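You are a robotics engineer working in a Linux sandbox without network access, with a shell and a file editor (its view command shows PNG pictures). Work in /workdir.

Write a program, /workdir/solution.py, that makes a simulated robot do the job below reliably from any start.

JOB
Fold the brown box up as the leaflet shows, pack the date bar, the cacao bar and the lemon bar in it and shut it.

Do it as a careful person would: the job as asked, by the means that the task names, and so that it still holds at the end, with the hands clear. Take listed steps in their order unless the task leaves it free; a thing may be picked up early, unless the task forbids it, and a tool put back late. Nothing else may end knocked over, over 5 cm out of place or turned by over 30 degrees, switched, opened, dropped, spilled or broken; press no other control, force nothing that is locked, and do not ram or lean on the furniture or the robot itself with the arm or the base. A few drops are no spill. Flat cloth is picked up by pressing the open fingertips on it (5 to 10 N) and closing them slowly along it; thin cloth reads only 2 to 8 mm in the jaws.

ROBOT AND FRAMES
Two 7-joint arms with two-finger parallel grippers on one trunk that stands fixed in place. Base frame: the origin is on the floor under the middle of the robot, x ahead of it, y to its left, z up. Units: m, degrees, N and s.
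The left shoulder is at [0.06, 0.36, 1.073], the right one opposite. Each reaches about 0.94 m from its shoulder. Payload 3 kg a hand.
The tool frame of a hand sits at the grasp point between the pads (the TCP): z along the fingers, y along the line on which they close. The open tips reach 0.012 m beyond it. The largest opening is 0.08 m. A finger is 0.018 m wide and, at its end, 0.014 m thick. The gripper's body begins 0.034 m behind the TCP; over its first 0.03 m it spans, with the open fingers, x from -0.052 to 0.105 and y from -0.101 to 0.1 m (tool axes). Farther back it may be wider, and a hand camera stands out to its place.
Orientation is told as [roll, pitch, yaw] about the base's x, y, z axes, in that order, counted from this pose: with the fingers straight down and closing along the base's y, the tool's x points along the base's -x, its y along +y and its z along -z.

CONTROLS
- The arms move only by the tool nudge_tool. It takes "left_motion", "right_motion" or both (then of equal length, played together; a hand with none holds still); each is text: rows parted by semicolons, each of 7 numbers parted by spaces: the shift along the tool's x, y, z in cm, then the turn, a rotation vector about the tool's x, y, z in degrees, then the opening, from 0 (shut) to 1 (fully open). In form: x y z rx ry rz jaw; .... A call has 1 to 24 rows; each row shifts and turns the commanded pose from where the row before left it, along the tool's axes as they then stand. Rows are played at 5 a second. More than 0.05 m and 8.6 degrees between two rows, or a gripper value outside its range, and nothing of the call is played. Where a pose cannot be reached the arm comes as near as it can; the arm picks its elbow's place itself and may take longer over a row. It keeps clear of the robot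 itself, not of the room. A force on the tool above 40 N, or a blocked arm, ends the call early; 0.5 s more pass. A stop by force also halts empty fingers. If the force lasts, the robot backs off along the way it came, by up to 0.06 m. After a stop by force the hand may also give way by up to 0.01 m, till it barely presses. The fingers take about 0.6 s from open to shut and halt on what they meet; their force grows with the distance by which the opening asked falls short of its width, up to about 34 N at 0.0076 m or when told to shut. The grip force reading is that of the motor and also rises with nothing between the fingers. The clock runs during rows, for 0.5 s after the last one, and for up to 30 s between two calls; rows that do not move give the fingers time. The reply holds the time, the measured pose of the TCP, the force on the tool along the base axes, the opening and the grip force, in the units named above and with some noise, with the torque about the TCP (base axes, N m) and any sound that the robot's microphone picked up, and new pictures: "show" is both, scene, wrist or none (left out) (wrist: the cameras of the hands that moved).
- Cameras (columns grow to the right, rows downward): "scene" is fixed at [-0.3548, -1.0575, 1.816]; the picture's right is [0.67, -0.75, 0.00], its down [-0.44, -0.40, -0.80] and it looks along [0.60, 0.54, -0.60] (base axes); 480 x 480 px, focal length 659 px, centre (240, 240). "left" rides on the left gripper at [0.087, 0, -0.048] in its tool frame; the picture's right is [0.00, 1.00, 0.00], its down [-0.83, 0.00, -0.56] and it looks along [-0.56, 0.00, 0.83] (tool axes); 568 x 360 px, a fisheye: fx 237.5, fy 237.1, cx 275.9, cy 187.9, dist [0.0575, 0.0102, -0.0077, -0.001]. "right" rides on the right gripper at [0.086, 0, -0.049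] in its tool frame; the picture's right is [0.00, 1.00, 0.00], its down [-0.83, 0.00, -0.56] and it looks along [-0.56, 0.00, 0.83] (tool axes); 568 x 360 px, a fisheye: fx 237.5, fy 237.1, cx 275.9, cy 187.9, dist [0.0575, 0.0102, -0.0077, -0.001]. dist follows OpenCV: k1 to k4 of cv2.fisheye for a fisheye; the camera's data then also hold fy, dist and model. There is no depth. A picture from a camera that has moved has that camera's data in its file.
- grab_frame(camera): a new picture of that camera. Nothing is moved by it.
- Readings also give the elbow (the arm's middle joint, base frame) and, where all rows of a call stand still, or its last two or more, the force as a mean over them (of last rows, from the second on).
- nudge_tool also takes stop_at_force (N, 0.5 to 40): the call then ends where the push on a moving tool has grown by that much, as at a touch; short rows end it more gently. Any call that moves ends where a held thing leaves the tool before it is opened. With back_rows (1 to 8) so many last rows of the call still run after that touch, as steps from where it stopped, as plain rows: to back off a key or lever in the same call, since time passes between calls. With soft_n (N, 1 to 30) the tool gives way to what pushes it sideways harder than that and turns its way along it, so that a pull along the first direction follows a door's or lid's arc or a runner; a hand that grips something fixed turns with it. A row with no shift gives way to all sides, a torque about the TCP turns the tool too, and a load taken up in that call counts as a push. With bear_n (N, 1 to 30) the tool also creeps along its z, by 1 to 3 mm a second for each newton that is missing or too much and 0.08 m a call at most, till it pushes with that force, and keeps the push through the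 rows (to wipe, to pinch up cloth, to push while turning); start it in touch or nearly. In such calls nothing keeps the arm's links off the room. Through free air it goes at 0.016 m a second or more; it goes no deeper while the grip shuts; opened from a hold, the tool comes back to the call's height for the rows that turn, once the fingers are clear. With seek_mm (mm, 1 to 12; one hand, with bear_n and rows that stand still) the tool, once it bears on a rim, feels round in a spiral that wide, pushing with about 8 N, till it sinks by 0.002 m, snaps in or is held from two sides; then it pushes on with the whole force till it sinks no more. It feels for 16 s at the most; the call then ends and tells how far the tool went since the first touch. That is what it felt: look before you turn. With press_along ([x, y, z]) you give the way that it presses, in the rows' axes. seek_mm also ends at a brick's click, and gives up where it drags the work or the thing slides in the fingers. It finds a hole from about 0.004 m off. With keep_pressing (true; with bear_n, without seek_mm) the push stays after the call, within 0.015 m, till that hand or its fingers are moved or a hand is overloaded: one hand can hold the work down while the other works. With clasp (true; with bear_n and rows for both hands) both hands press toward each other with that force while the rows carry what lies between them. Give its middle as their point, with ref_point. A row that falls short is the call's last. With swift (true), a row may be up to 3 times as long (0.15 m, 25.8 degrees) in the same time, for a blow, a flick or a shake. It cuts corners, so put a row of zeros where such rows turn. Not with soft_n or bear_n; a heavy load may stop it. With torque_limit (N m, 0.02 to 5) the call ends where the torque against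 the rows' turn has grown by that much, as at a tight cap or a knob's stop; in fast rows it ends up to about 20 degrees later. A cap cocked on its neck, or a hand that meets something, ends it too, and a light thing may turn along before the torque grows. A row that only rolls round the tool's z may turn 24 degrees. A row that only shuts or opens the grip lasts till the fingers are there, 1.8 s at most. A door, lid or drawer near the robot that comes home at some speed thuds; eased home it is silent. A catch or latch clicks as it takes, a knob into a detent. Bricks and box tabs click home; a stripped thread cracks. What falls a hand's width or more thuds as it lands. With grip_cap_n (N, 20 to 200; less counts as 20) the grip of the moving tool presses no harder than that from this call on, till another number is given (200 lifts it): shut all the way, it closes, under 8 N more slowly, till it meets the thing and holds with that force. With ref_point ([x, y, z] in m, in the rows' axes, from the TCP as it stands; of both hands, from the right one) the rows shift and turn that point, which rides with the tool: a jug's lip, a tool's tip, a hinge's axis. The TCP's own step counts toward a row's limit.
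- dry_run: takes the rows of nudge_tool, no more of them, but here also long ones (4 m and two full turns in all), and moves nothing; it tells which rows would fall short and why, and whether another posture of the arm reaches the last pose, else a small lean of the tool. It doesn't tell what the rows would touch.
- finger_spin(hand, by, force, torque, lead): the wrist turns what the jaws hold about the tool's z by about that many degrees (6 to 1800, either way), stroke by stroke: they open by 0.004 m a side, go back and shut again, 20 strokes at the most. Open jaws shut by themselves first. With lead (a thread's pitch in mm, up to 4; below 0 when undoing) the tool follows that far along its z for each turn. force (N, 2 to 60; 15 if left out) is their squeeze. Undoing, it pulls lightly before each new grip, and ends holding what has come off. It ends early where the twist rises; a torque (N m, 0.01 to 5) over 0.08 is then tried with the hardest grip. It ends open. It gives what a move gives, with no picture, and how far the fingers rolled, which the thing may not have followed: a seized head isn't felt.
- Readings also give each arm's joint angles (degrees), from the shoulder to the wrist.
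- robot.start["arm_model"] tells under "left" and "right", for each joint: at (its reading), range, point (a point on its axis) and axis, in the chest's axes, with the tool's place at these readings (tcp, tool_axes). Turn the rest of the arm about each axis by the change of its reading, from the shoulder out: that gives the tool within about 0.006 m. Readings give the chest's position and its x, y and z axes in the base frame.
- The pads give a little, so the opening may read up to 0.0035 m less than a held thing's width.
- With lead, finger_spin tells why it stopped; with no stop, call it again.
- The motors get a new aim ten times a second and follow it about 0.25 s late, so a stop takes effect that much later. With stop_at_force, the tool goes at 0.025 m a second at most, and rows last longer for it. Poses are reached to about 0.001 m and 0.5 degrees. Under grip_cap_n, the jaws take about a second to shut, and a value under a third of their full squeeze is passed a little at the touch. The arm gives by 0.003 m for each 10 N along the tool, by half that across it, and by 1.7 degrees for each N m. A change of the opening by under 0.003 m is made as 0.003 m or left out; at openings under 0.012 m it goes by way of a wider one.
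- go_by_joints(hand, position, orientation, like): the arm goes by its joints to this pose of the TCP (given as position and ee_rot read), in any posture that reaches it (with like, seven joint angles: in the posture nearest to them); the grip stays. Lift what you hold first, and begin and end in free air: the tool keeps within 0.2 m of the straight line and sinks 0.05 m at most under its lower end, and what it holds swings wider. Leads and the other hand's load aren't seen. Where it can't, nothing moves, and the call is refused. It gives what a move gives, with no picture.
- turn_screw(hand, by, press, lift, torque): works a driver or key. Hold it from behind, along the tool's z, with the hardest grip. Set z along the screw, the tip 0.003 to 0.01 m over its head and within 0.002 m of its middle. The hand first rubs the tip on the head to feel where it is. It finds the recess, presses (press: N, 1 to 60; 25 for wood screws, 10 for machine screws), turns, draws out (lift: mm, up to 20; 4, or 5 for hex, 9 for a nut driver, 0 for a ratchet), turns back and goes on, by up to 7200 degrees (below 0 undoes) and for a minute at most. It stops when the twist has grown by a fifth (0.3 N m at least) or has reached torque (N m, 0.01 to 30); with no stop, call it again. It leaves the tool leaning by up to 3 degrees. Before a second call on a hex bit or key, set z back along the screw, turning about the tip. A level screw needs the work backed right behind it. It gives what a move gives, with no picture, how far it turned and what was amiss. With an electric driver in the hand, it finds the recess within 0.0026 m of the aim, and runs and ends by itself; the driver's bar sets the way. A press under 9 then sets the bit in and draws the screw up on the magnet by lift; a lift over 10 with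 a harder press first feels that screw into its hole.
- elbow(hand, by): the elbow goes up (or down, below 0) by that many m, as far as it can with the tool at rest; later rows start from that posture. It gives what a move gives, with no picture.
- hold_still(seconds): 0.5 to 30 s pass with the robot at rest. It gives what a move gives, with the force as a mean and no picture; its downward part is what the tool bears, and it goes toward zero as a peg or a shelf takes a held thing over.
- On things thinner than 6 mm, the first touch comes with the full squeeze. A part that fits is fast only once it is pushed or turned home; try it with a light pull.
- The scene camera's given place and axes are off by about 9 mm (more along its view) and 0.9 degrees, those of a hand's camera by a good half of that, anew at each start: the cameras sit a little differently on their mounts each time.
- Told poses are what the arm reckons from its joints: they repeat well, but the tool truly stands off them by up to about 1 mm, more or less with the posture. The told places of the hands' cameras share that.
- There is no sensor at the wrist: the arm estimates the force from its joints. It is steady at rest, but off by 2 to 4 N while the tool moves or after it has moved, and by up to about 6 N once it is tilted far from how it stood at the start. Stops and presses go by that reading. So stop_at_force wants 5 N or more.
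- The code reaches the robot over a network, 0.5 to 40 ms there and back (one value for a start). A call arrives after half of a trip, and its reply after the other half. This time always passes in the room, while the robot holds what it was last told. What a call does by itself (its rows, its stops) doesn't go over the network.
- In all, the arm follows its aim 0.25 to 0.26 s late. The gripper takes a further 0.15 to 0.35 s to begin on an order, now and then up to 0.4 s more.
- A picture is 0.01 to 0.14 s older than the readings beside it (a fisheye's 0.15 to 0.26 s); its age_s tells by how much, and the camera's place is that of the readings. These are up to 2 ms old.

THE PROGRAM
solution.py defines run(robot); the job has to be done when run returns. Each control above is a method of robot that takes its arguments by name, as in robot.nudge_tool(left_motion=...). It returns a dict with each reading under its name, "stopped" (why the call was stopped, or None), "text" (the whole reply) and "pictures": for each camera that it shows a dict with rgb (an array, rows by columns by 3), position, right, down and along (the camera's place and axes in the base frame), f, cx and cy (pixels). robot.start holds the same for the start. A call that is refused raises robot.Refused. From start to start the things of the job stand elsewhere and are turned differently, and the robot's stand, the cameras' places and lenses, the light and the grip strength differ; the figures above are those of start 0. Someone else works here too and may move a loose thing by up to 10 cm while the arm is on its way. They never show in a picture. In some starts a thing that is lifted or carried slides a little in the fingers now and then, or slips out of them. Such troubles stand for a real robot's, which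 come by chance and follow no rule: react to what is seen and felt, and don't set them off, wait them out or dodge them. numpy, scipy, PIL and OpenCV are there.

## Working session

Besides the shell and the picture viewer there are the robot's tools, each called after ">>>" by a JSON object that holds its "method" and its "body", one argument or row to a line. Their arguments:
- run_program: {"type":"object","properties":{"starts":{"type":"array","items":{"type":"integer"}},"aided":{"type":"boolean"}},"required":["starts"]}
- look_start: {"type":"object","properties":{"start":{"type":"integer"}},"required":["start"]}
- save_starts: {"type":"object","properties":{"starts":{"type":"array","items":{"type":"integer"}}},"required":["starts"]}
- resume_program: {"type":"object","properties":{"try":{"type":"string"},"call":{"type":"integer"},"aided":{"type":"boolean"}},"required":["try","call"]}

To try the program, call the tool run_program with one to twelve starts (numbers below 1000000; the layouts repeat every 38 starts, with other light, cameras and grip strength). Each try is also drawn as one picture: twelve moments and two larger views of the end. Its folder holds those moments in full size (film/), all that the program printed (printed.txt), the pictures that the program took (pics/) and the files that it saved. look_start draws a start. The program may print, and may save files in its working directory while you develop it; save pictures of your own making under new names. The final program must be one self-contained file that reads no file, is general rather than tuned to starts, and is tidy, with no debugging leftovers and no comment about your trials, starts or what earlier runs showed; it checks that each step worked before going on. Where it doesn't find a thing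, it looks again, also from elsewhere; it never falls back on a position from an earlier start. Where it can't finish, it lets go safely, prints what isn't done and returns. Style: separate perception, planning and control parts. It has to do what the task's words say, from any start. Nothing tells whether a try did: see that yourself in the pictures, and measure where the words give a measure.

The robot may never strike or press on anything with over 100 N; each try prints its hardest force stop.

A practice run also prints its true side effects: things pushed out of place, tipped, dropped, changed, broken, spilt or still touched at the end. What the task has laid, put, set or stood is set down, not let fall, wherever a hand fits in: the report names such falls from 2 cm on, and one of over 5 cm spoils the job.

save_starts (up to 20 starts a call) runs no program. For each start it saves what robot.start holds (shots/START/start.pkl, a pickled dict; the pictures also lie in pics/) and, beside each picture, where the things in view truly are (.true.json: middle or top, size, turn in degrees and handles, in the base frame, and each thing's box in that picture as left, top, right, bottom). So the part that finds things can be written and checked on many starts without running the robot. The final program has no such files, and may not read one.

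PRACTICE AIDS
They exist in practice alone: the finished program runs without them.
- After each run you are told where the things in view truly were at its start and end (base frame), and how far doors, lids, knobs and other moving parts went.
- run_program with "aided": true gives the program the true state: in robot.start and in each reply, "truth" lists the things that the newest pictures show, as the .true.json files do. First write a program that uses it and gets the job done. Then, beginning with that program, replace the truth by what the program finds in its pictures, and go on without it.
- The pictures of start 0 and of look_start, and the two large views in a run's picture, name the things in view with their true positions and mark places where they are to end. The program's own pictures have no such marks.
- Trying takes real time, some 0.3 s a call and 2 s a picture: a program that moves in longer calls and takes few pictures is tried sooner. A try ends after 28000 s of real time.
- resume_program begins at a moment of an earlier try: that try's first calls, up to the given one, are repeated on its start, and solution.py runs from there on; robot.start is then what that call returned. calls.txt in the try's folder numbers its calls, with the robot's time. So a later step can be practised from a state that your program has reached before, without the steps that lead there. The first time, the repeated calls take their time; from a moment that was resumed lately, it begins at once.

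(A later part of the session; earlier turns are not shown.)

```bash
cd /workdir/dev; cat src/c_plan.py src/d_ctrl.py
```

```text
# ------------------------------------------------------------------ planning
# A waypoint is [x, y, z of the TCP, yaw, lean about x, lean about y, opening].
YAW_MIDDLE = {"left": -85.0, "right": 65.0}
LEFT_SHOULDER = np.array([60.0, 360.0, 333.0])
TIP = (0, 0, 12)
CAMERA = (87, 0, -48)
INNER_CORNER = (-8.5, 0, 11.5)
OUTER_CORNER = (7.5, 0, 12)
PRESS = 9.0
ALOFT = 195.0
ROLL_X = -18.0
BAR_OPEN, BAR_SHUT = 50.0, 29.5
BAR_LIFTS = (24.0, 52.5)
PORCH = (0, -170)
CLUTTER_H = 158.0


def attitude(way):
    return turn([way[4], way[5], 0]) @ turn([0, 0, way[3]]) @ DOWN


def waypoint(hand, place, at, facing, lean=0.0, toward=None, jaw=0.0, part=TIP):
    """Put `part` of the tool at `at`, the camera side facing one way and the wrist leaning another."""
    yaw = wrap(place.yaw + facing - 180, YAW_MIDDLE[hand])
    tilt = lean * unit(place.yaw + (facing if toward is None else toward) + 90)
    way = np.array([0, 0, 0, yaw, *tilt, jaw], float)
    way[:3] = place.world(at) - attitude(way) @ part
    return way


def raised(way, by):
    return way + [0, 0, by, 0, 0, 0, 0]


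def shifted(way, place, by):
    return way + np.r_[place.axes @ by, np.zeros(4)]


def with_jaw(way, jaw):
    return np.append(way[:6], jaw)


def subdivide(start, path, step, spin):
    """Waypoints through the path that lie no more than a step and a spin apart."""
    ways = []
    for goal in path:
        change = goal - start
        n = int(np.ceil(max(np.linalg.norm(change[:3]) / step, 1.05 * np.linalg.norm(change[3:6]) / spin, 1e-3)))
        ways += [with_jaw(start + change * (i + 1) / n, goal[6]) for i in range(n)]
        start = goal
    return ways


def overlook(hand, at, facing, lean=22.0, height=290.0):
    """The hand's camera above a point; the more the wrist leans away from it, the more steeply it looks down."""
    return waypoint(hand, ROOM, (min(at[0], 630), at[1], height), facing, lean, facing + 180, 56, CAMERA)


def vantages(shift):
    """Three poses from which the left hand sees the table beside the box."""
    return [overlook("left", np.add(at, shift), facing, lean, 330)
            for at, facing, lean in (((570, 0), 195, 0), ((590, 150), 170, 0), ((630, 80), 180, -14))]


def nearest_bar(scene, depth=np.inf):
    """How far to the right the unpacked bars reach that lie within `depth` of the table's edge."""
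    corners = [bar_block(bar) for name, bar in scene.bars.items() if name not in scene.packed]
    return min([points[:, 1].min() for points in corners if points[:, 0].min() < scene.edge + depth], default=0.0)


def lane(scene):
    """The y at which the box can be worked on clear of the bars."""
    return min(-200.0, nearest_bar(scene) - 150, nearest_bar(scene, 160) - 200)


def near_side(box):
    """The side of the flat box that faces the robot, and the spot along it at which to lift it."""
    side = 1 if box.axes[0, 0] < 0 else -1
    return side, side * np.interp(wrap(box.yaw, 0, 180), [-30, 0, 20], [10, -35, -48])


def station(scene, name):
    """Where the box has to lie for a step, so that the panel in question overhangs the table's edge."""
    edge, y = scene.edge, lane(scene)
    square = 180 * round(scene.box.yaw / 180)
    flat = Place(0, 0, np.clip(scene.box.yaw, square - 30, square + 30))
    side, along = near_side(flat)
    return {
        "side": Place(edge - 36 - flat.world((side * 119, along))[0], min(-200, nearest_bar(scene) - (190 if side > 0 else 300)), flat.yaw),
        "front": Place(min(edge + 6, 530), y, 270),
        "roll": Place(edge + 100, max(y + 10, -225), 165),
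        "lid": Place(edge + 180, y, 90),
        "pack": Place(min(edge + 78, 603), min(-145, nearest_bar(scene, 220) - 115), 163),
    }[name]


def outcomes_of(crease, *bends):
    """The bends at which a crease may come to rest, the wanted one first."""
    return [{crease: bend} for bend in bends]


def hold_down(hand, box, at, facing, lean, skew=0.0):
    """Shut fingers bearing on flat card."""
    toward = facing + np.degrees(np.arctan2(skew, lean))
    corner = (7.5, -13 * np.sign(skew), 12)
    return waypoint(hand, box, (*at, CARD - PRESS), facing, np.hypot(lean, skew), toward, part=corner)


def ease_down(hold):
    return [raised(hold, z) for z in np.arange(PRESS + 3, -1, -3)]


def fold_path(hand, box, hinge, outward, length, stop, end_lean, skew=0.0):
    """Get under an overhanging panel, carry it round and crease it flat on its parent."""
    def way(uz, lean):
        at = hinge + uz[0] * unit(outward)
        toward = outward + np.degrees(np.arctan2(skew, lean))
        return waypoint(hand, box, (*at, uz[1]), outward, np.hypot(lean, skew), toward, part=(-8.5, -13 * np.sign(skew), 11.5))

    def face(angle, radius, push=0.0):
        return radius * unit(angle) + (CARD / 2 - push) * unit(angle - 90) + [0, CARD / 2]

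    ramp = 30.0
    below = 12 * unit(270 - ramp)
    enter = [way((length + 9, 15), ramp), way((length + 9, -15), ramp), way((length - 5, -15), ramp)]
    lift = [way(face(a, length) + below, ramp) for a in range(0, 61, 12)]
    over = []
    for a in np.linspace(60, stop, round((stop - 60) / 15) + 1)[1:]:
        share = (a - 60) / (stop - 60)
        radius = np.interp(a, [120, 180], [length - 12, length + 2] if length > 40 else [length - 6, length + 8])
        push = np.interp(a, [60, 135, 165, 180], [1, 4, 3, 4] if length > 40 else [1, 4, 2, -3])
        over.append(way(face(a, radius, push), ramp + (end_lean - ramp) * share))
    if stop > 90:
        leave = [way(face(a, length - 8), end_lean) for a in (150, 120, 90) if a < stop] + [way((16, length + 15), end_lean)]
    else:
        leave = [way(face(55, length - 8), end_lean), way((length, length / 2), end_lean), way((length + 5, length), end_lean)]
    return enter, lift, over, leave


def astride(hand, box, side, at, lean, jaw, back=0.0, spin=0.0):
    """Jaws across a side wall that leans outward, ready for a spin; `at` is (inward, along the box, up the wall)."""
    facing = wrap(box.yaw + 90 + spin / 2, 235, 180) - box.yaw - spin / 2
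    point = turn([0, side * lean, 0]) @ [-side * at[0], at[1], at[2]] + [side * SIDE_X, 0, CARD / 2]
    return waypoint(hand, box, point, facing, np.hypot(lean, back), np.degrees(np.arctan2(back, side * lean)), jaw)


def ear_path(hand, box, side, end):
    """Sweep an ear round with one finger, then pinch it flat on the side wall."""
    def way(inward, along, lean, jaw=44.0, up=22.0):
        return astride(hand, box, side, (inward, end * (EAR_Y - along), up), lean, jaw)

    enter = [way(-68, -38, 6, up=60), way(-68, -38, 6, up=24)]
    sweep = [way(*p) for p in ((-34, -40, 8), (-15, -32, 11), (-3, -15, 14), (1, 5, 14), (1, 24, 14))]
    pinch = [way(1, 24, 14, 0)] * 4
    leave = [way(1, 24, 14)] * 3 + [way(3, 0, 14), way(3, -22, 14), way(3, -22, 14, up=60)]
    return enter, sweep, pinch, leave


def slide_path(grip, box, route):
    """The waypoints of a hand that takes the box along the route."""
    path, last = [], box
    for goal in route:
        n = int(max(abs(goal.yaw - last.yaw) / 7.5, np.linalg.norm(goal.xy - last.xy) / 15)) + 1
        for share in np.arange(1, n + 1) / n:
            place = Place(*(last.xy + (goal.xy - last.xy) * share), last.yaw + (goal.yaw - last.yaw) * share)
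            spin = place.yaw - box.yaw
            path.append(np.r_[place.world(box.local(grip[:3])), grip[3] + spin, turn([0, 0, spin])[:2, :2] @ grip[4:6], grip[6]])
        last = goal
    return path


def side_grip(hand, box, side, end, lean=18.0, jaw=50.0, up=20.0):
    """A hold on a side wall near one end, the wrist leaning out past that end."""
    return astride(hand, box, side, (0, end * 42, up), lean, jaw, end * 12)


def roll_path(box, creased):
    """Push the front wall upright, turn the inner wall over its top and fork it down inside.

    A wall that is already creased at its top stands less high, so the fingers then pass lower.
    """
    jaw = 31.0
    inward = np.sign(attitude(waypoint("left", box, (0, 0, 0), 0))[:, 1] @ box.axes[:, 1])

    def way(uz, lean, across, opening=jaw):
        height = min(uz[1], 0.3 * uz[1] + 38.5) if creased else uz[1]
        return waypoint("left", box, (ROLL_X, -WALL_Y - uz[0], height), 0, lean, -90, opening, (0, inward * across, 12))

    back = jaw / 2 + 13.5
    enter = way((102, 37), 10, back)
    lift = [way(uz, lean, back) for uz, lean in (((84, 38), 12), ((72, 44), 17), ((58, 56), 27), ((44, 66), 32), ((30, 73), 32), ((15, 77), 32), ((1, 78), 32))]
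    over = [way(uz, lean, back) for uz, lean in (((-14, 77), 32), ((-26, 73), 32), ((-36, 65), 31), ((-42, 54), 30))]
    over.append(way((0.5, 30), 25, -jaw / 2))
    down = [way((0.5, z), lean, -jaw / 2) for z, lean in ((27, 18), (23, 9), (19, 0), (7, 0))]
    pinch = way((-TOP_L / 2, 8), 0, 0, 0)
    return enter, lift, over, down, pinch


def lid_face(hinge, angle, radius):
    """A point of the lid's outer face, behind and above the foot of the back wall."""
    return np.array([0, CARD / 2 + hinge]) + radius * unit(angle) + CARD / 2 * unit(angle - 90)


def back_path(box, x, start):
    """Get under the end of the lid and bring it upright together with the back wall."""
    def way(uz):
        return waypoint("right", box, (x, WALL_Y + uz[0], uz[1]), 90, 30, part=INNER_CORNER)

    length, below = BACK_L + LID_L, 14 * unit(240)
    first = lid_face(0, start, length) + below
    enter = [way((length + 24, 60)), way((length + 24, 30)), way((length + 14, first[1])), way(first)]
    lift = [way(lid_face(0, a, length) + below) for a in np.linspace(start, 55, 6)]
    lift += [way(lid_face(0, a, length - 16)) for a in (65, 77, 90)]
    leave = [way(lid_face(0, a, length - 16)) for a in (75, 60)] + [way(lid_face(0, a, length) + below) for a in (45, 30, 20)]
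    return enter, lift, leave + [way((length + 20, 60))]


def on_lid(box, at, lean, across):
    """The right hand, open along the box, with a point of its front finger at `at` (behind the back wall, up)."""
    facing, jaw = 0, 57.0
    ahead = -np.sign(attitude(waypoint("right", box, (0, 0, 0), facing))[:, 1] @ box.axes[:, 1])
    return waypoint("right", box, (0, WALL_Y + at[0], at[1]), facing, lean, 90, jaw, (0, ahead * (jaw / 2 + across), 12))


def lid_path(box, start):
    """Raise the back wall by the end of the lid, then bring the lid over till the rear finger backs the wall."""
    length, below = BACK_L + LID_L, 10 * unit(261)
    first = lid_face(0, start, length) + below
    enter = [on_lid(box, first + step, 30, 13) for step in ((22, 25), (22, 0), (8, 0))]
    lift = [on_lid(box, lid_face(0, a, length) + below, 30, 13) for a in np.linspace(start, 60, 4)]
    lift += [on_lid(box, lid_face(0, a, length - 16), 30, 13) for a in (70, 80, 90)]
    lift += [on_lid(box, lid_face(BACK_L, 180 - gape, radius), 32, 13) for gape, radius in ((75, 104), (60, 88))]
    lower = [on_lid(box, lid_face(BACK_L, 180 - gape, radius), 34, 13) for gape, radius in ((48, 72), (40, 65), (33, 63))]
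    return enter, lift, lower + [over_lid(box, a) for a in (27, 22)]


def over_lid(box, gape, push=2.5):
    """One finger on the nearly shut lid, the other behind the back wall."""
    lean, radius = (np.interp(gape, [0, 10, 22, 27], v) for v in ([15, 25, 34, 34], [53, 52, 51.5, 51]))
    return raised(on_lid(box, lid_face(BACK_L, 180 - gape, radius), lean, 0), -push)


def at_flap(box, gape, bend, radius=20.0):
    """The left hand on the flap while that is bent by `bend` on a lid that stands open by `gape`."""
    angle = 180 - gape + bend
    y, z = [WALL_Y, CARD / 2 + BACK_L] + LID_L * unit(180 - gape) + radius * unit(angle) + CARD / 2 * unit(angle - 90)
    return waypoint("left", box, (0, y, z), 270, 22, part=INNER_CORNER)


def on_front(box):
    """The left hand bearing on the top of the front wall."""
    return waypoint("left", box, (0, -69, 46.5 - PRESS + 3), 270, 34, part=OUTER_CORNER)


def hand_points(jaw):
    """Points on the hand that face the table, in the tool's axes."""
    fingers = [(x, side * (jaw / 2 + y), z) for side in SIDES for x in (-9, 0, 9)
               for y, z in ((0, 12), (7, 12), (14, 12), (20, -4), (26, -22))]
    body = [(side * x, y, z) for side in SIDES for y in range(-100, 101, 10) for x, z in ((18, -34), (31, -85))]
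    camera = [(x, side * 17, -44) for side in SIDES for x in range(-55, 116, 10)]
    wrist = [(*55 * unit(angle), z) for angle in range(0, 360, 20) for z in (-100, -160)]
    return np.array(fingers + body + camera + wrist)


def wrist_joint(way):
    """The middle of the left arm's wrist joint in this pose, and its axis, which points to the forearm's side."""
    along = attitude(way)[:, 2]
    arm = way[:3] - 207 * along - LEFT_SHOULDER
    across = arm - (arm @ along) * along
    across /= np.linalg.norm(across)
    return way[:3] - 207 * along - 88 * across, np.cross(across, along)


def within_reach(way, spare):
    """Whether the left arm can take this pose without stretching or twisting to its ends."""
    arm = wrist_joint(way)[0] - LEFT_SHOULDER
    twist = way[3] + 180 - np.degrees(np.arctan2(arm[1], arm[0]))
    return np.linalg.norm(arm) < 708 - spare and spare - 5 < twist < 275 - spare


class Relief:
    """How high things stand around one bar, each taken to be wider than it is by a margin."""

    def __init__(self, scene, name, margin):
        self.chart, self.margin = scene.chart, margin
        self.heights = CLUTTER_H * (self.chart.distance(scene.clutter) < 6 + margin)
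        bars = [bar_block(bar) for key, bar in scene.bars.items() if key != name]
        for solid in bars + plates(scene.box, scene.bends):
            self.heights = np.maximum(self.heights, self.chart.paint([solid], max(margin, 1)) * (solid[:, 2].max() + 1))

    def overlap(self, points):
        return np.sum(points[..., 2] < self.chart.read(self.heights, points))

    def admits(self, path):
        """Whether the left hand can go along the path, which keeps one attitude and opening."""
        if not all(within_reach(way, self.margin) for way in path):
            return False
        points = hand_points(path[0][6]) @ attitude(path[0]).T
        middle, axis = wrist_joint(path[0])
        housing = middle - path[0][:3] + np.outer(np.arange(-50, 131, 20), axis) - [0, 0, 48]
        points = np.vstack([points, housing])
        return not any(self.overlap(way[:3] + points) for way in [path[0], *subdivide(path[0], path[1:], 12, 8)])


def pick_path(relief, bar, box):
    """A grasp across the bar and a low way from there to the front of the box, or None."""
    for lift in BAR_LIFTS:
        for facing in wrap(bar.yaw + 90, 110, 180) + np.array([0, 180]):
            grasp = waypoint("left", ROOM, (*bar.xy, 5), facing, jaw=BAR_OPEN)
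            porch = waypoint("left", ROOM, (*box.world(PORCH), 5 + lift), facing, jaw=BAR_OPEN)
            path = [grasp, raised(grasp, lift), porch]
            load = bar_points(bar) - grasp[:3]
            if relief.admits(path) and not any(relief.overlap(way[:3] + load) for way in subdivide(path[1], [porch], 12, 8)):
                return [grasp] + [with_jaw(way, BAR_SHUT) for way in path[1:]]
    return None


def bar_points(bar):
    return bar.world([(x, y, 0) for x in np.linspace(-BAR_W, BAR_W, 5) / 2 for y in np.linspace(-BAR_L, BAR_L, 11) / 2])


def presses(bar):
    """Poses in which the lowest corner of a fingertip bears on the bar's top, the surest first."""
    spots = [(0, 0)] + [(x, y) for x in (0, -9, 9) for y in (-31, 31)]
    for jaw, at, lean, toward, facing in product((0, 70), spots, (12, 20, 28, 35), range(90, 271, 18), range(-30, 270, 15)):
        way = waypoint("left", ROOM, bar.world((*at, BAR_H - 3)), facing, lean, toward, jaw, (0, 0, 0))
        corners = np.array([(x, side * (jaw / 2 + 13), 12) for x in (-8, 8) for side in SIDES]) @ attitude(way).T
        yield shifted(way, ROOM, -corners[corners[:, 2].argmin()])


def free_spots(scene, name, margin):
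    """The shifts, the shortest first, that slide a bar freely to where it can be grasped."""
    bar, tight, wide = scene.bars[name], Relief(scene, name, margin), Relief(scene, name, margin + 8)
    shifts = Chart((-300, -300), (300, 300), 15.0).points.reshape(-1, 3)
    points = bar_points(bar)
    for shift in shifts[np.argsort(np.linalg.norm(shifts, axis=1))[1:]]:
        spot = Place(*bar.xy + shift[:2], bar.yaw)
        if spot.xy[0] < scene.edge + 55 or wide.overlap(points + shift):
            continue
        rubs = max(tight.overlap(points + shift * share) for share in np.linspace(0, 1, 12)) > tight.overlap(points)
        if not rubs and pick_path(wide, spot, scene.box):
            yield shift


def pull_path(scene, name, margin):
    """A way to draw a bar by its top to where it can be grasped: the first pose and the shift, or None."""
    relief = Relief(scene, name, margin)
    shifts = list(islice(free_spots(scene, name, margin), 40))
    for press in presses(scene.bars[name]):
        if relief.admits([press, raised(press, 60)]):
            for shift in shifts:
                if relief.admits([press, shifted(press, ROOM, shift)]):
                    return press, shift
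    return None


def in_box(box, x, jaw, lift=0.0):
    """The left hand at the height at which it sets a bar on the box's floor."""
    return waypoint("left", box, (x, 2, CARD + 5.5 + lift), 270, jaw=jaw)


def berth(scene, name):
    """Where across the box a bar lies, or None unless it lies lengthwise within it."""
    bar = scene.bars[name]
    x, y = scene.box.local(bar.xy)
    return x if abs(x) < 66 and abs(y) < 24 and abs(wrap(bar.yaw - scene.box.yaw, 0, 180)) < 15 else None


# ------------------------------------------------------------------- control
class Arms:
    """Plays waypoints and keeps track of the commanded poses."""

    def __init__(self, robot):
        self.robot = robot
        self.reply = robot.start
        self.postures = {hand: robot.start[hand + "_joint angles"] for hand in HANDS}
        self.aim = {hand: self.measured(hand) for hand in HANDS}
        self.strayed = set()
        self.clicks = 0

    def measured(self, hand):
        axes = Rotation.from_euler("xyz", self.reply[hand + "_ee_rot"], degrees=True).as_matrix()
        swing = np.cross([0, 0, 1], axes[:, 2])
        swing *= np.degrees(np.arccos(min(1.0, axes[2, 2]))) / max(np.linalg.norm(swing), 1e-9)
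        twist = turn(-swing) @ axes
        yaw = wrap(np.degrees(np.arctan2(twist[1, 0], twist[0, 0])), YAW_MIDDLE[hand])
        position = np.array(self.reply[hand + "_position"]) * 1000 - [0, 0, TABLE_Z]
        return np.array([*position, yaw, *swing[:2], min(80.0, self.opening(hand))])

    def opening(self, hand):
        return self.reply[hand + "_opening"] * 1000

    def holds(self, hand, thinnest, thickest):
        return thinnest < self.opening(hand) < thickest and self.reply[hand + "_grip_force"] > 1.5

    def twisted(self, hand):
        """Whether the arm has drifted into a posture with its shoulder turned over."""
        return abs(self.reply[hand + "_joint angles"][2]) > 70

    def settle(self, hand):
        """Count on from where the hand truly is."""
        self.aim[hand] = with_jaw(self.measured(hand), self.aim[hand][6])

    def play(self, paths, step=40.0, spin=8.0, carrying=False, **options):
        """Move each hand through its waypoints, all starting together."""
        rows = {hand: subdivide(self.aim[hand], path, step, spin) for hand, path in paths.items()}
        count = max(map(len, rows.values()))
        rows = {hand: ways + ways[-1:] * (count - len(ways)) for hand, ways in rows.items()}
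        for first in range(0, count, 24):
            text = self.nudge({hand: ways[first:first + 24] for hand, ways in rows.items()}, options)
            if self.reply["stopped"]:
                if carrying or "held thing" not in text:
                    raise Halt(self.reply["stopped"])
                # Card that gives in the jaws is reported as lost, so the rest is still played.
                done = min(first + int(re.search(r"stopped in row (\d+)", text)[1]), count - 1)
                self.play({hand: ways[done:] for hand, ways in rows.items()}, step, spin, **options)
                return
        if self.strayed & set(paths):
            raise Halt("a pose is out of reach")

    def nudge(self, rows, options):
        motions = {hand + "_motion": ";".join(map(self.row, [self.aim[hand]] + ways, ways)) for hand, ways in rows.items()}
        try:
            self.reply = self.robot.nudge_tool(**motions, **options)
        except self.robot.Refused as refusal:
            raise Halt(str(refusal)) from refusal
        debug_reply(self) #dbg
        text = self.reply["text"]
        self.clicks += text.count("click")
        for hand, ways in rows.items():
            self.aim[hand] = ways[-1]
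            if self.reply["stopped"]:
                self.settle(hand)
            miss = self.measured(hand) - self.aim[hand]
            self.strayed.discard(hand)
            if hand + " hand out of reach" in text and max(np.linalg.norm(miss[:3]), 2 * np.linalg.norm(miss[3:6])) > 8:
                self.strayed.add(hand)
        return text

    @staticmethod
    def row(start, goal):
        axes = attitude(start)
        spin = Rotation.from_matrix(axes.T @ attitude(goal)).as_rotvec(degrees=True)
        return " ".join("%.4f" % v for v in (*(axes.T @ (goal - start)[:3] / 10), *spin, goal[6] / 80))

    def lower(self, hand, goal, slack):
        """Come down gently; a touch within `slack` of the goal counts as there."""
        try:
            self.play({hand: [goal]}, 10, stop_at_force=8)
        except Halt:
            if hand in self.strayed or self.aim[hand][2] > goal[2] + slack:
                raise

    def retreat(self, hand):
        """Open what is held and draw back along the fingers, whatever they meet."""
        start = self.aim[hand]
        if self.holds(hand, 1.2, 80):
            start = with_jaw(start, min(80, self.opening(hand) + 12))
        back = shifted(start, ROOM, -np.clip(110 - start[2], 0, 70) * attitude(start)[:, 2])
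        for path in ([start] * 5, [back], [raised(back, max(0, 250 - back[2]))]):
            try:
                self.play({hand: path}, 20, grip_cap_n=200)
            except Halt:
                continue

    def unwind(self, hand, goal):
        """Go by the joints to a pose in free air, in a posture like the first one."""
        orientation = Rotation.from_matrix(attitude(goal) @ DOWN).as_euler("xyz", degrees=True)
        position = (goal[:3] + [0, 0, TABLE_Z]) / 1000
        try:
            self.reply = self.robot.go_by_joints(hand=hand, position=position.tolist(), orientation=orientation.tolist(), like=list(self.postures[hand]))
        except self.robot.Refused:
            debug("UNWIND REFUSED", hand) #dbg
            return
        debug("UNWOUND", hand, self.reply[hand + "_joint angles"]) #dbg
        self.strayed.discard(hand)
```

```bash
cd /workdir/dev; cat src/e_job.py
```

```text
class Job:
    """The steps of the leaflet, each of them checked by a look and repeated where it hasn't worked."""

    def __init__(self, robot):
        self.robot = robot
        self.arms = Arms(robot)
        self.scene = Scene()

    def steps(self):
        return [
            ("finding the box and the bars", self.survey),
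            ("folding up the first side", self.first_side),
            ("folding up the second side", self.second_side),
            ("turning in the ears", self.ears),
            ("raising the front wall", self.front_wall),
            ("rolling the front wall over the ears", self.roll),
            ("folding the lid's flap and wings", self.flap_and_wings),
            ("raising the back wall", self.back_wall),
            ("packing the bars", self.pack),
            ("shutting the lid", self.shut),
        ]

    # Getting about

    def travel(self, hand, goal, height=90.0):
        """Go up, across and down to the goal, clear of the box."""
        arms, scene = self.arms, self.scene
        if scene.box is not None:
            height = max(height, np.vstack(plates(scene.box, scene.bends))[:, 2].max() + 35)
        start = arms.aim[hand]
        up = [raised(start, height - start[2])] if start[2] < height - 5 else []
        arms.play({hand: up + [raised(goal, max(0, height - goal[2]))]})
        arms.settle(hand)
        arms.play({hand: [goal] * 2}, 25)

    def aside(self, hand):
        way = self.arms.aim[hand]
        return np.r_[500, lane(self.scene) + (380 if hand == "left" else -340), ALOFT, way[3], 0, 0, way[6]]

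    def step_aside(self, hand):
        if np.linalg.norm((self.aside(hand) - self.arms.aim[hand])[:3]) > 10:
            self.safely(self.travel, hand, self.aside(hand), ALOFT)

    def safely(self, action, *arguments):
        """Carry out an action; if it is broken off, get both hands free."""
        try:
            action(*arguments)
        except Halt:
            debug_halt() #dbg
            self.let_go()

    def let_go(self, hands=HANDS):
        """Raise the hands clear of everything, and bring an arm that has lost its way into a plain posture."""
        arms = self.arms
        for hand in hands:
            strayed = hand in arms.strayed
            arms.retreat(hand)
            if strayed or hand in arms.strayed or arms.twisted(hand):
                arms.unwind(hand, np.r_[self.aside(hand)[:2], 260, 0, 0, 0, 0])
            arms.settle(hand)

    # Looking

    def view(self, hand, pose):
        self.safely(self.travel, hand, pose, ALOFT)
        return self.scene.view(hand, self.robot.grab_frame(camera=hand)["pictures"][hand])

    def look(self, outcomes=({},), along=70.0):
        """Look down on the box with the right hand; gives the view."""
        scene = self.scene
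        self.let_go([hand for hand in HANDS if self.arms.twisted(hand)])
        self.step_aside("left")
        guess, elsewhere = scene.box, [Place(600, y, 180) for y in (-30, -230, 120)]
        for _ in range(6):
            view = self.view("right", overlook("right", guess.world((0, along)), wrap(guess.yaw, 225, 180)))
            if scene.find_box(view, outcomes):
                debug_look(self) #dbg
                if np.linalg.norm(scene.box.xy - guess.xy) < 40 and abs(wrap(scene.box.yaw - guess.yaw)) < 15:
                    return view
                guess = scene.box
            elif elsewhere:
                guess = elsewhere.pop(0)
        raise Trouble("the box cannot be found")

    def survey(self):
        scene = self.scene
        view = scene.view("right", self.robot.start["pictures"]["right"])
        elsewhere = [(450, -150), (450, -330), (450, 30)]
        while not scene.find_blank(view):
            if not elsewhere:
                raise Trouble("the box cannot be found")
            self.step_aside("left")
            view = self.view("right", overlook("right", elsewhere.pop(0), 180, 0, 340))
        for _ in range(3):
            self.step_aside("left")
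            centre = scene.box.world((0, 60))
            views = {"right": [self.view("right", overlook("right", centre + (0, y), facing)) for y, facing in ((90, 125), (0, 180), (-90, 260))]}
            self.step_aside("right")
            near = (590, max(centre[1] + 170, -40))
            views["left"] = [self.view("left", overlook("left", near, facing, 8, 320)) for facing in (205, 150)]
            if scene.calibrate(views):
                self.find_bars(BAR_NAMES)
                return
            self.look()
        raise Trouble("the cameras don't agree on where the box is")

    def find_bars(self, names):
        """Find the named bars, and chart what else stands on the table."""
        self.step_aside("right")
        views = []
        for shift in ((0, 0), (0, 130), (-30, -80)):
            views += [self.view("left", pose) for pose in vantages(shift)]
            names = [name for name in names if not self.scene.find_bar(views[-3:], name)]
            if not names:
                self.scene.chart_clutter(views)
                debug_bars(self) #dbg
                return
        raise Trouble("the %s bar cannot be found" % names[0])

    # Moving the box

    def bring(self, name, slack=8.0):
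        """Move the box to a station, unless it lies within `slack` of it."""
        scene = self.scene
        goal = station(scene, name)
        debug("GOAL", name, goal) #dbg
        standing = [side for side, wall in SIDES.items() if scene.bends.get(wall + " side", 0) > 50]
        for limit in slack + np.arange(0, 10, 2) + 4 * (not standing):
            box = scene.box
            goal = Place(*goal.xy, wrap(goal.yaw, box.yaw))
            if np.linalg.norm(goal.xy - box.xy) < limit and abs(goal.yaw - box.yaw) < min(limit - 3, 12):
                return
            self.step_aside("left")
            self.safely(*((self.carry, goal, standing[0]) if standing else (self.drag, goal)))
            self.look()
        raise Trouble("the box cannot be moved")

    def drag(self, goal):
        """Draw the flat box along under two fingertips, first away from the bars."""
        arms, box = self.arms, self.scene.box
        # The fingers slip on the card, so they go a little farther than it has to.
        slip = (goal.xy - box.xy) / 5
        press = waypoint("right", ROOM, (*box.world((0, 30)) - slip / 2, CARD - 6), 180, jaw=80)
        self.travel("right", raised(press, 18))
        arms.play({"right": [press]}, 4); report(self, "pressed")
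        end = Place(*goal.xy + slip, goal.yaw)
        path = slide_path(press, box, [Place(box.xy[0], min(box.xy[1], end.xy[1]), box.yaw), end])
        self.scene.box = goal
        arms.play({"right": path}, 8); report(self, "dragged")
        arms.play({"right": [raised(path[-1], 15)]})

    def carry(self, goal, side):
        """Take the box by a side wall and slide it, turning it where it has most room."""
        arms, box = self.arms, self.scene.box
        spin = goal.yaw - box.yaw
        grip = astride("right", box, side, (0, 10, 36 if self.scene.packed else 20), 0, 56, spin=spin)
        self.travel("right", raised(grip, 45))
        self.grip_wall("right", [grip] * 2 + [with_jaw(grip, 0)] * 4)
        path = slide_path(with_jaw(grip, 0), box, [Place(*np.minimum(box.xy, goal.xy), box.yaw + spin / 2), goal])
        self.scene.box = goal
        arms.play({"right": path}, carrying=True); report(self, "carried")
        free = with_jaw(path[-1], 50)
        arms.play({"right": [free] * 4 + [raised(free, 45)]}, 25)

    def grip_wall(self, hand, path):
        self.arms.play({hand: path}, 20); report(self, "gripped")
        if not self.arms.holds(hand, 1.2, 8):
            raise Halt("the wall is not in the jaws")

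    def hold_wall(self, hand, side, end):
        """Hold the box by a side wall near one end."""
        box = self.scene.box
        grip = side_grip(hand, box, side, end)
        self.travel(hand, side_grip(hand, box, side, end, up=65))
        self.grip_wall(hand, [grip] * 2 + [with_jaw(grip, 0)] * 4)

    def release_wall(self, hand, side, end, lean=18.0, jaw=50.0):
        above = side_grip(hand, self.scene.box, side, end, lean, jaw, 70)
        self.arms.play({hand: [with_jaw(self.arms.aim[hand], jaw)] * 3 + [above]}, 25)

    # Folding

    def achieve(self, name, outcomes, action, *arguments):
        """Repeat an action at a station till the first of the outcomes is seen."""
        for _ in range(3):
            self.bring(name)
            self.safely(action, *arguments)
            self.look(outcomes)
            if self.scene.shows(outcomes[0]):
                return
        raise Trouble("the card does not stay folded")

    def fold(self, worker, path, hold):
        """One hand holds the box down while the other takes a panel round."""
        arms, holder = self.arms, other(worker)
        enter, lift, over, leave = path
        goals = {worker: raised(enter[0], 10), holder: raised(hold, PRESS + 12)}
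        for hand in ("right", "left"):
            self.travel(hand, goals[hand])
        arms.play({worker: enter, holder: ease_down(hold)}, 7); report(self, "entered")
        arms.play({worker: lift}, 10); report(self, "lifted")
        arms.play({worker: over}, 12); report(self, "over", worker)
        arms.play({worker: leave}, 25)
        arms.play({holder: [raised(hold, PRESS + 12)]})

    def first_side(self):
        side = near_side(self.scene.box)[0]

        def action():
            box, outward = self.scene.box, 90 - 90 * side
            path = fold_path("left", box, (side * SIDE_X, near_side(box)[1]), outward, SIDE_L, 139, 28)
            self.fold("left", path, hold_down("right", box, (-40 * side, 55 * side), outward + 115, 15))

        self.achieve("side", outcomes_of(SIDES[side] + " side", 68, 30, 0), action)

    def second_side(self):
        side = -1 if "right side" in self.scene.bends else 1

        def action():
            box, worker = self.scene.box, SIDES[side]
            path = fold_path(worker, box, (side * SIDE_X, -46), 90 - 90 * side, SIDE_L, 139, 26)
            self.fold(worker, path, hold_down(other(worker), box, (-40 * side, 35), 90 + 90 * side, 6))

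        self.achieve("front", outcomes_of(SIDES[side] + " side", 68, 30, 0), action)

    def ears(self):
        def action(side, end):
            arms, worker, holder = self.arms, SIDES[side], SIDES[-side]
            enter, sweep, pinch, leave = ear_path(worker, self.scene.box, side, end)
            if worker == "right":
                self.travel(worker, enter[0])
            self.hold_wall(holder, -side, -end)
            if worker == "left":
                self.travel(worker, enter[0])
            arms.play({worker: enter[1:]}, 20)
            arms.play({worker: sweep}, 10); report(self, "swept", "left")
            arms.play({worker: pinch}); report(self, "pinched", "left")
            arms.play({worker: leave}, 15)
            self.release_wall(holder, -side, -end)

        for side, end in ((1, -1), (-1, 1), (1, 1), (-1, -1)):
            self.achieve("front", outcomes_of(ear_name(side, end), 92, 40, 0), action, side, end)

    def front_wall(self):
        def action():
            arms = self.arms
            enter, lift, over, leave = fold_path("left", self.scene.box, (-10, -WALL_Y), -90, WALL_L + TOP_L + INNER_L, 86, 30, -20)
            self.hold_wall("right", 1, 1)
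            self.travel("left", raised(enter[0], 10))
            arms.play({"left": enter, "right": [raised(arms.aim["right"], -2)]}, 7); report(self, "entered", "left")
            arms.play({"left": lift}, 10); report(self, "lifted", "left")
            arms.play({"left": over}, 12); report(self, "over", "left")
            arms.play({"left": leave}, 25)
            self.release_wall("right", 1, 1)

        self.achieve("front", outcomes_of("front wall", 38, 0), action)

    def roll(self):
        def shape(front, top, inner, sides):
            return {"front wall": front, "wall top": top, "inner wall": inner, "right side": sides, "left side": sides}

        self.achieve("roll", [shape(89, 87, 92, 89.5), shape(52, 49, 2, 68), shape(40, 25, 0, 68), shape(38, 0, 0, 68)], self.roll_over)

    def roll_over(self):
        """The left hand brings the wall over the ears while the right one sets the sides upright in turn."""
        arms, box = self.arms, self.scene.box
        enter, lift, over, down, pinch = roll_path(box, self.scene.fitted["wall top"] > 35)
        self.hold_wall("right", 1, 1)
        arms.play({"right": [side_grip("right", box, 1, 1, 0, 0, 17)]}, 3, 4); report(self, "upright", "left")
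        self.travel("left", enter)
        arms.play({"left": lift}, 12); report(self, "lifted", "left")
        arms.play({"left": over[:-1]}, 10); report(self, "over", "left")
        behind = (0, 45, 10)
        for side, lean in ((-1, 22), (1, 6)):
            self.release_wall("right", -side, 1, 0, 30); report(self, "freed", "left")
            above, grip = (side_grip("right", box, side, 1, lean, 56, up) for up in (65, 20))
            arms.play({"right": [shifted(arms.aim["right"], box, behind), shifted(above, box, behind), above]})
            self.grip_wall("right", [grip] + [with_jaw(grip, 0)] * 4)
            arms.play({"right": [side_grip("right", box, side, 1, 0, 0, 18)]}, 3, 4); report(self, "upright", "left")
            if side < 0:
                arms.play({"left": over[-1:]}, 5); report(self, "over", "left")
        self.release_wall("right", 1, 1, 0, 30); report(self, "freed", "left")
        arms.play({"right": [shifted(arms.aim["right"], box, behind), self.aside("right")]}, 30)
        arms.play({"left": down}, 5); report(self, "down", "left")
        self.lock_tabs(pinch)

    def lock_tabs(self, pinch):
        """Pinch the double wall and press it down till both tabs have clicked."""
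        arms = self.arms
        free, seat = with_jaw(pinch, 30), waypoint("left", self.scene.box, (0, -WALL_Y + 4, 48), 0)
        arms.clicks = 0
        for attempt in range(3):
            if attempt:
                arms.play({"left": [raised(free, 55)] * 4 + [free]}, 10)
            arms.play({"left": [with_jaw(pinch, 22)] * 3 + [pinch] * 6}, grip_cap_n=20); report(self, "pinched", "left")
            arms.play({"left": [raised(pinch, -16 - attempt)] * 3}, 3); report(self, "sunk", "left")
            arms.play({"left": [pinch] + [free] * 3 + [raised(free, 55)]}, 20, grip_cap_n=200); report(self, "open", "left")
            arms.play({"left": [raised(seat, 14)] * 4 + [raised(seat, 3)]}, 20)
            arms.play({"left": [raised(seat, -15)] * 3}, 3); report(self, "seat", "left")
            arms.play({"left": [raised(seat, 14)]}, 10)
            if arms.clicks >= 2:
                return

    def flap_and_wings(self):
        def flap():
            box = self.scene.box
            path = fold_path("left", box, (30, FLAP_Y), 90, FLAP_L, 125, 26, -14)
            self.fold("left", path, hold_down("right", box, (-30, 153), 270, 12, -18))

        def wing(side):
            box, worker = self.scene.box, SIDES[-side]
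            path = fold_path(worker, box, (side * WING_X, 214), 90 - 90 * side, WING_L, 180, 25)
            self.fold(worker, path, hold_down(other(worker), box, (-50 * side, 160), 90 + 90 * side, 14))

        self.achieve("lid", outcomes_of("flap", 61, 0), flap)
        for side, name in SIDES.items():
            self.achieve("lid", outcomes_of(name + " wing", 89, 45, 0), wing, side)

    def back_wall(self):
        def action():
            box = self.scene.box
            enter, lift, leave = back_path(box, 45, -1.5)
            self.fold("right", (enter, lift[:6], lift[6:], leave), hold_down("left", box, (20, -35), 270, 0))

        self.achieve("pack", outcomes_of("back wall", 30, 0), action)

    # Packing

    def pack(self):
        """The first two bars go to the sides, which leaves room for the fingers around the third."""
        scene = self.scene
        self.find_bars(BAR_NAMES)
        for count, (name, side) in enumerate(zip(BAR_NAMES, (1, -1, 0))):
            for _ in range(6):
                x = berth(scene, name)
                if x is not None and (x * side > 46 if side else abs(x) < 16):
                    scene.packed.append(name)
                    break
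                self.step_aside("right")
                if x is not None and x * side > 22:
                    self.safely(self.shove, side)
                else:
                    self.safely(self.fetch, name, side)
                if not scene.find_bar([self.look()], name):
                    self.find_bars(BAR_NAMES[count:])
                debug_bars(self) #dbg
            else:
                raise Trouble("the %s bar does not go in" % name)

    def fetch(self, name, side):
        arms = self.arms
        grasp, *carry = self.approach(name)
        arms.play({"left": [raised(grasp, 24)]}, 25)
        arms.lower("left", grasp, 3)
        arms.play({"left": [grasp] + [with_jaw(grasp, BAR_SHUT)] * 5}); report(self, "picked")
        if not arms.holds("left", BAR_SHUT - 1, BAR_W + 4):
            raise Halt("the bar is not in the jaws")
        box = self.scene.box
        over = in_box(box, 28 * side, BAR_SHUT, BAR_LIFTS[1] - CARD - 0.5)
        porch = np.r_[carry[-1][:3], over[3:]]
        try:
            arms.play({"left": carry + [porch, np.r_[porch[:2], over[2:]], over]}, 20, carrying=True); report(self, "over")
            arms.lower("left", in_box(box, 28 * side, BAR_SHUT), 8)
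        except Halt:
            self.put_back(porch, grasp[2])
            raise
        free = with_jaw(arms.aim["left"], 40)
        arms.play({"left": [free] * 5 + [raised(free, 25), raised(free, 55)]}, 15); report(self, "placed")
        if side:
            self.shove(side)

    def put_back(self, porch, height):
        """Set a bar that is still held down in front of the box."""
        arms = self.arms
        if arms.holds("left", BAR_SHUT - 1, BAR_W + 4):
            up = np.r_[arms.aim["left"][:2], height + BAR_LIFTS[1], arms.aim["left"][3:]]
            arms.play({"left": [up, np.r_[porch[:2], up[2:]]]}, 20)
            arms.lower("left", np.r_[porch[:2], height, up[3:]], 0)

    def approach(self, name):
        """Come to hover over a bar that a close look has confirmed; gives the path that takes it to the box."""
        scene, arms = self.scene, self.arms
        confirmed = False
        for _ in range(8):
            path = pick_path(Relief(scene, name, 4), scene.bars[name], scene.box)
            if path is None:
                self.pull_clear(name)
                confirmed = False
                continue
            hover = raised(path[0], 105)
            if confirmed and np.abs(hover - arms.aim["left"]).max() < 10:
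                arms.play({"left": [hover]})
                return path
            confirmed = scene.find_bar([self.view("left", hover)], name)
            debug_bars(self) #dbg
            if not confirmed:
                self.find_bars(BAR_NAMES[BAR_NAMES.index(name):])
        raise Trouble("the %s bar cannot be grasped" % name)

    def pull_clear(self, name):
        """Draw a bar by its top out of a place where the hand doesn't fit around it."""
        arms, scene = self.arms, self.scene
        plan = pull_path(scene, name, 4) or pull_path(scene, name, 1) or pull_path(scene, name, -3)
        if plan is None:
            raise Trouble("the %s bar cannot be reached" % name)
        (start, shift), bar = plan, scene.bars[name]
        end, scene.bars[name] = shifted(start, ROOM, shift), Place(*bar.xy + shift[:2], bar.yaw)
        debug("PULL", name, start.round(), scene.bars[name]) #dbg
        self.travel("left", raised(start, 40), ALOFT)
        arms.lower("left", raised(start, 5), 0)
        arms.play({"left": [start] * 2}, 3); report(self, "pressed")
        arms.play({"left": [end]}, 8); report(self, "pulled")
        arms.play({"left": [raised(end, 15)]})

    def shove(self, side):
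        """Push the bar on that side of the box toward the wall with shut fingers."""
        arms, box = self.arms, self.scene.box
        above = in_box(box, -10 * side, 0, 55)
        self.travel("left", above, 0)
        arms.play({"left": [above] * 2 + [in_box(box, -10 * side, 0, 22)]}, 20)
        arms.lower("left", in_box(box, -10 * side, 0), 3)
        arms.play({"left": [in_box(box, 22 * side, 0)] * 2}, 6); report(self, "shoved")
        arms.play({"left": [in_box(box, 14 * side, 0), in_box(box, 14 * side, 0, 55)]}, 15)

    # Shutting

    def shut(self):
        def shape(back, lid, flap):
            return {"back wall": back, "lid": lid, "flap": flap}

        outcomes = [shape(87, 94, 84), shape(85, 84, 75), shape(80, 70, 61)]
        outcomes += [shape(back, lid, 61) for lid in (50, 25, 0) for back in (32, 47)]
        for _ in range(3):
            self.bring("pack", 50)
            self.safely(self.close_lid)
            self.look(outcomes, 150)
            if self.scene.shows(outcomes[0]):
                return
        raise Trouble("the lid does not stay shut")

    def close_lid(self):
        """The right hand brings the lid down while the left one tucks its flap in."""
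        arms, box = self.arms, self.scene.box
        enter, lift, lower = lid_path(box, self.scene.fitted["back wall"])
        hold = on_front(box)
        self.travel("right", enter[0])
        self.travel("left", raised(hold, PRESS + 12))
        arms.play({"left": ease_down(hold), "right": enter[1:]}, 10); report(self, "entered", "right")
        arms.play({"right": lift}, 12); report(self, "lifted", "right")
        ready = at_flap(box, 22, 20, 24)
        arms.play({"left": [raised(hold, 10), shifted(hold, box, (0, -40, 45)), shifted(ready, box, (0, -20, 5))]}, 15)
        arms.play({"right": lower}, 6); report(self, "lowered", "right")
        arms.play({"left": [ready] + [at_flap(box, 23, bend) for bend in (40, 55, 70)]}, 8); report(self, "met", "right")
        arms.play({"left": [at_flap(box, 22, bend) for bend in (80, 92, 106, 120)]}, 8); report(self, "tucked", "right")
        stages = ((19, 120, 20), (16, 120, 20), (13, 115, 19), (10, 100, 13))
        arms.play({"right": [over_lid(box, gape, 3.5) for gape, _, _ in stages], "left": [at_flap(box, *stage) for stage in stages]}); report(self, "in", "right")
        arms.play({"left": [shifted(arms.aim["left"], box, by) for by in ((0, -14, 3), (0, -60, 25))]}, 15); report(self, "away", "right")
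        for gape, push in ((5, 3), (2, 4), (0, 5)):
            arms.play({"right": [over_lid(box, gape, push)]}, 3); report(self, "pressed", "right")
        free = shifted(over_lid(box, 0), box, (0, 4, 8))
        arms.play({"right": [over_lid(box, 0), free, raised(free, 60)]}, 8); report(self, "done", "right")


def run(robot):
    job = Job(robot)
    steps = job.steps()
    for done, (_, step) in enumerate(steps):
        try:
            step()
        except Trouble as trouble:
            print("Stopped because %s. Not done: %s." % (trouble, "; ".join(what for what, _ in steps[done:])))
            job.let_go()
            return
    job.step_aside("right")
```

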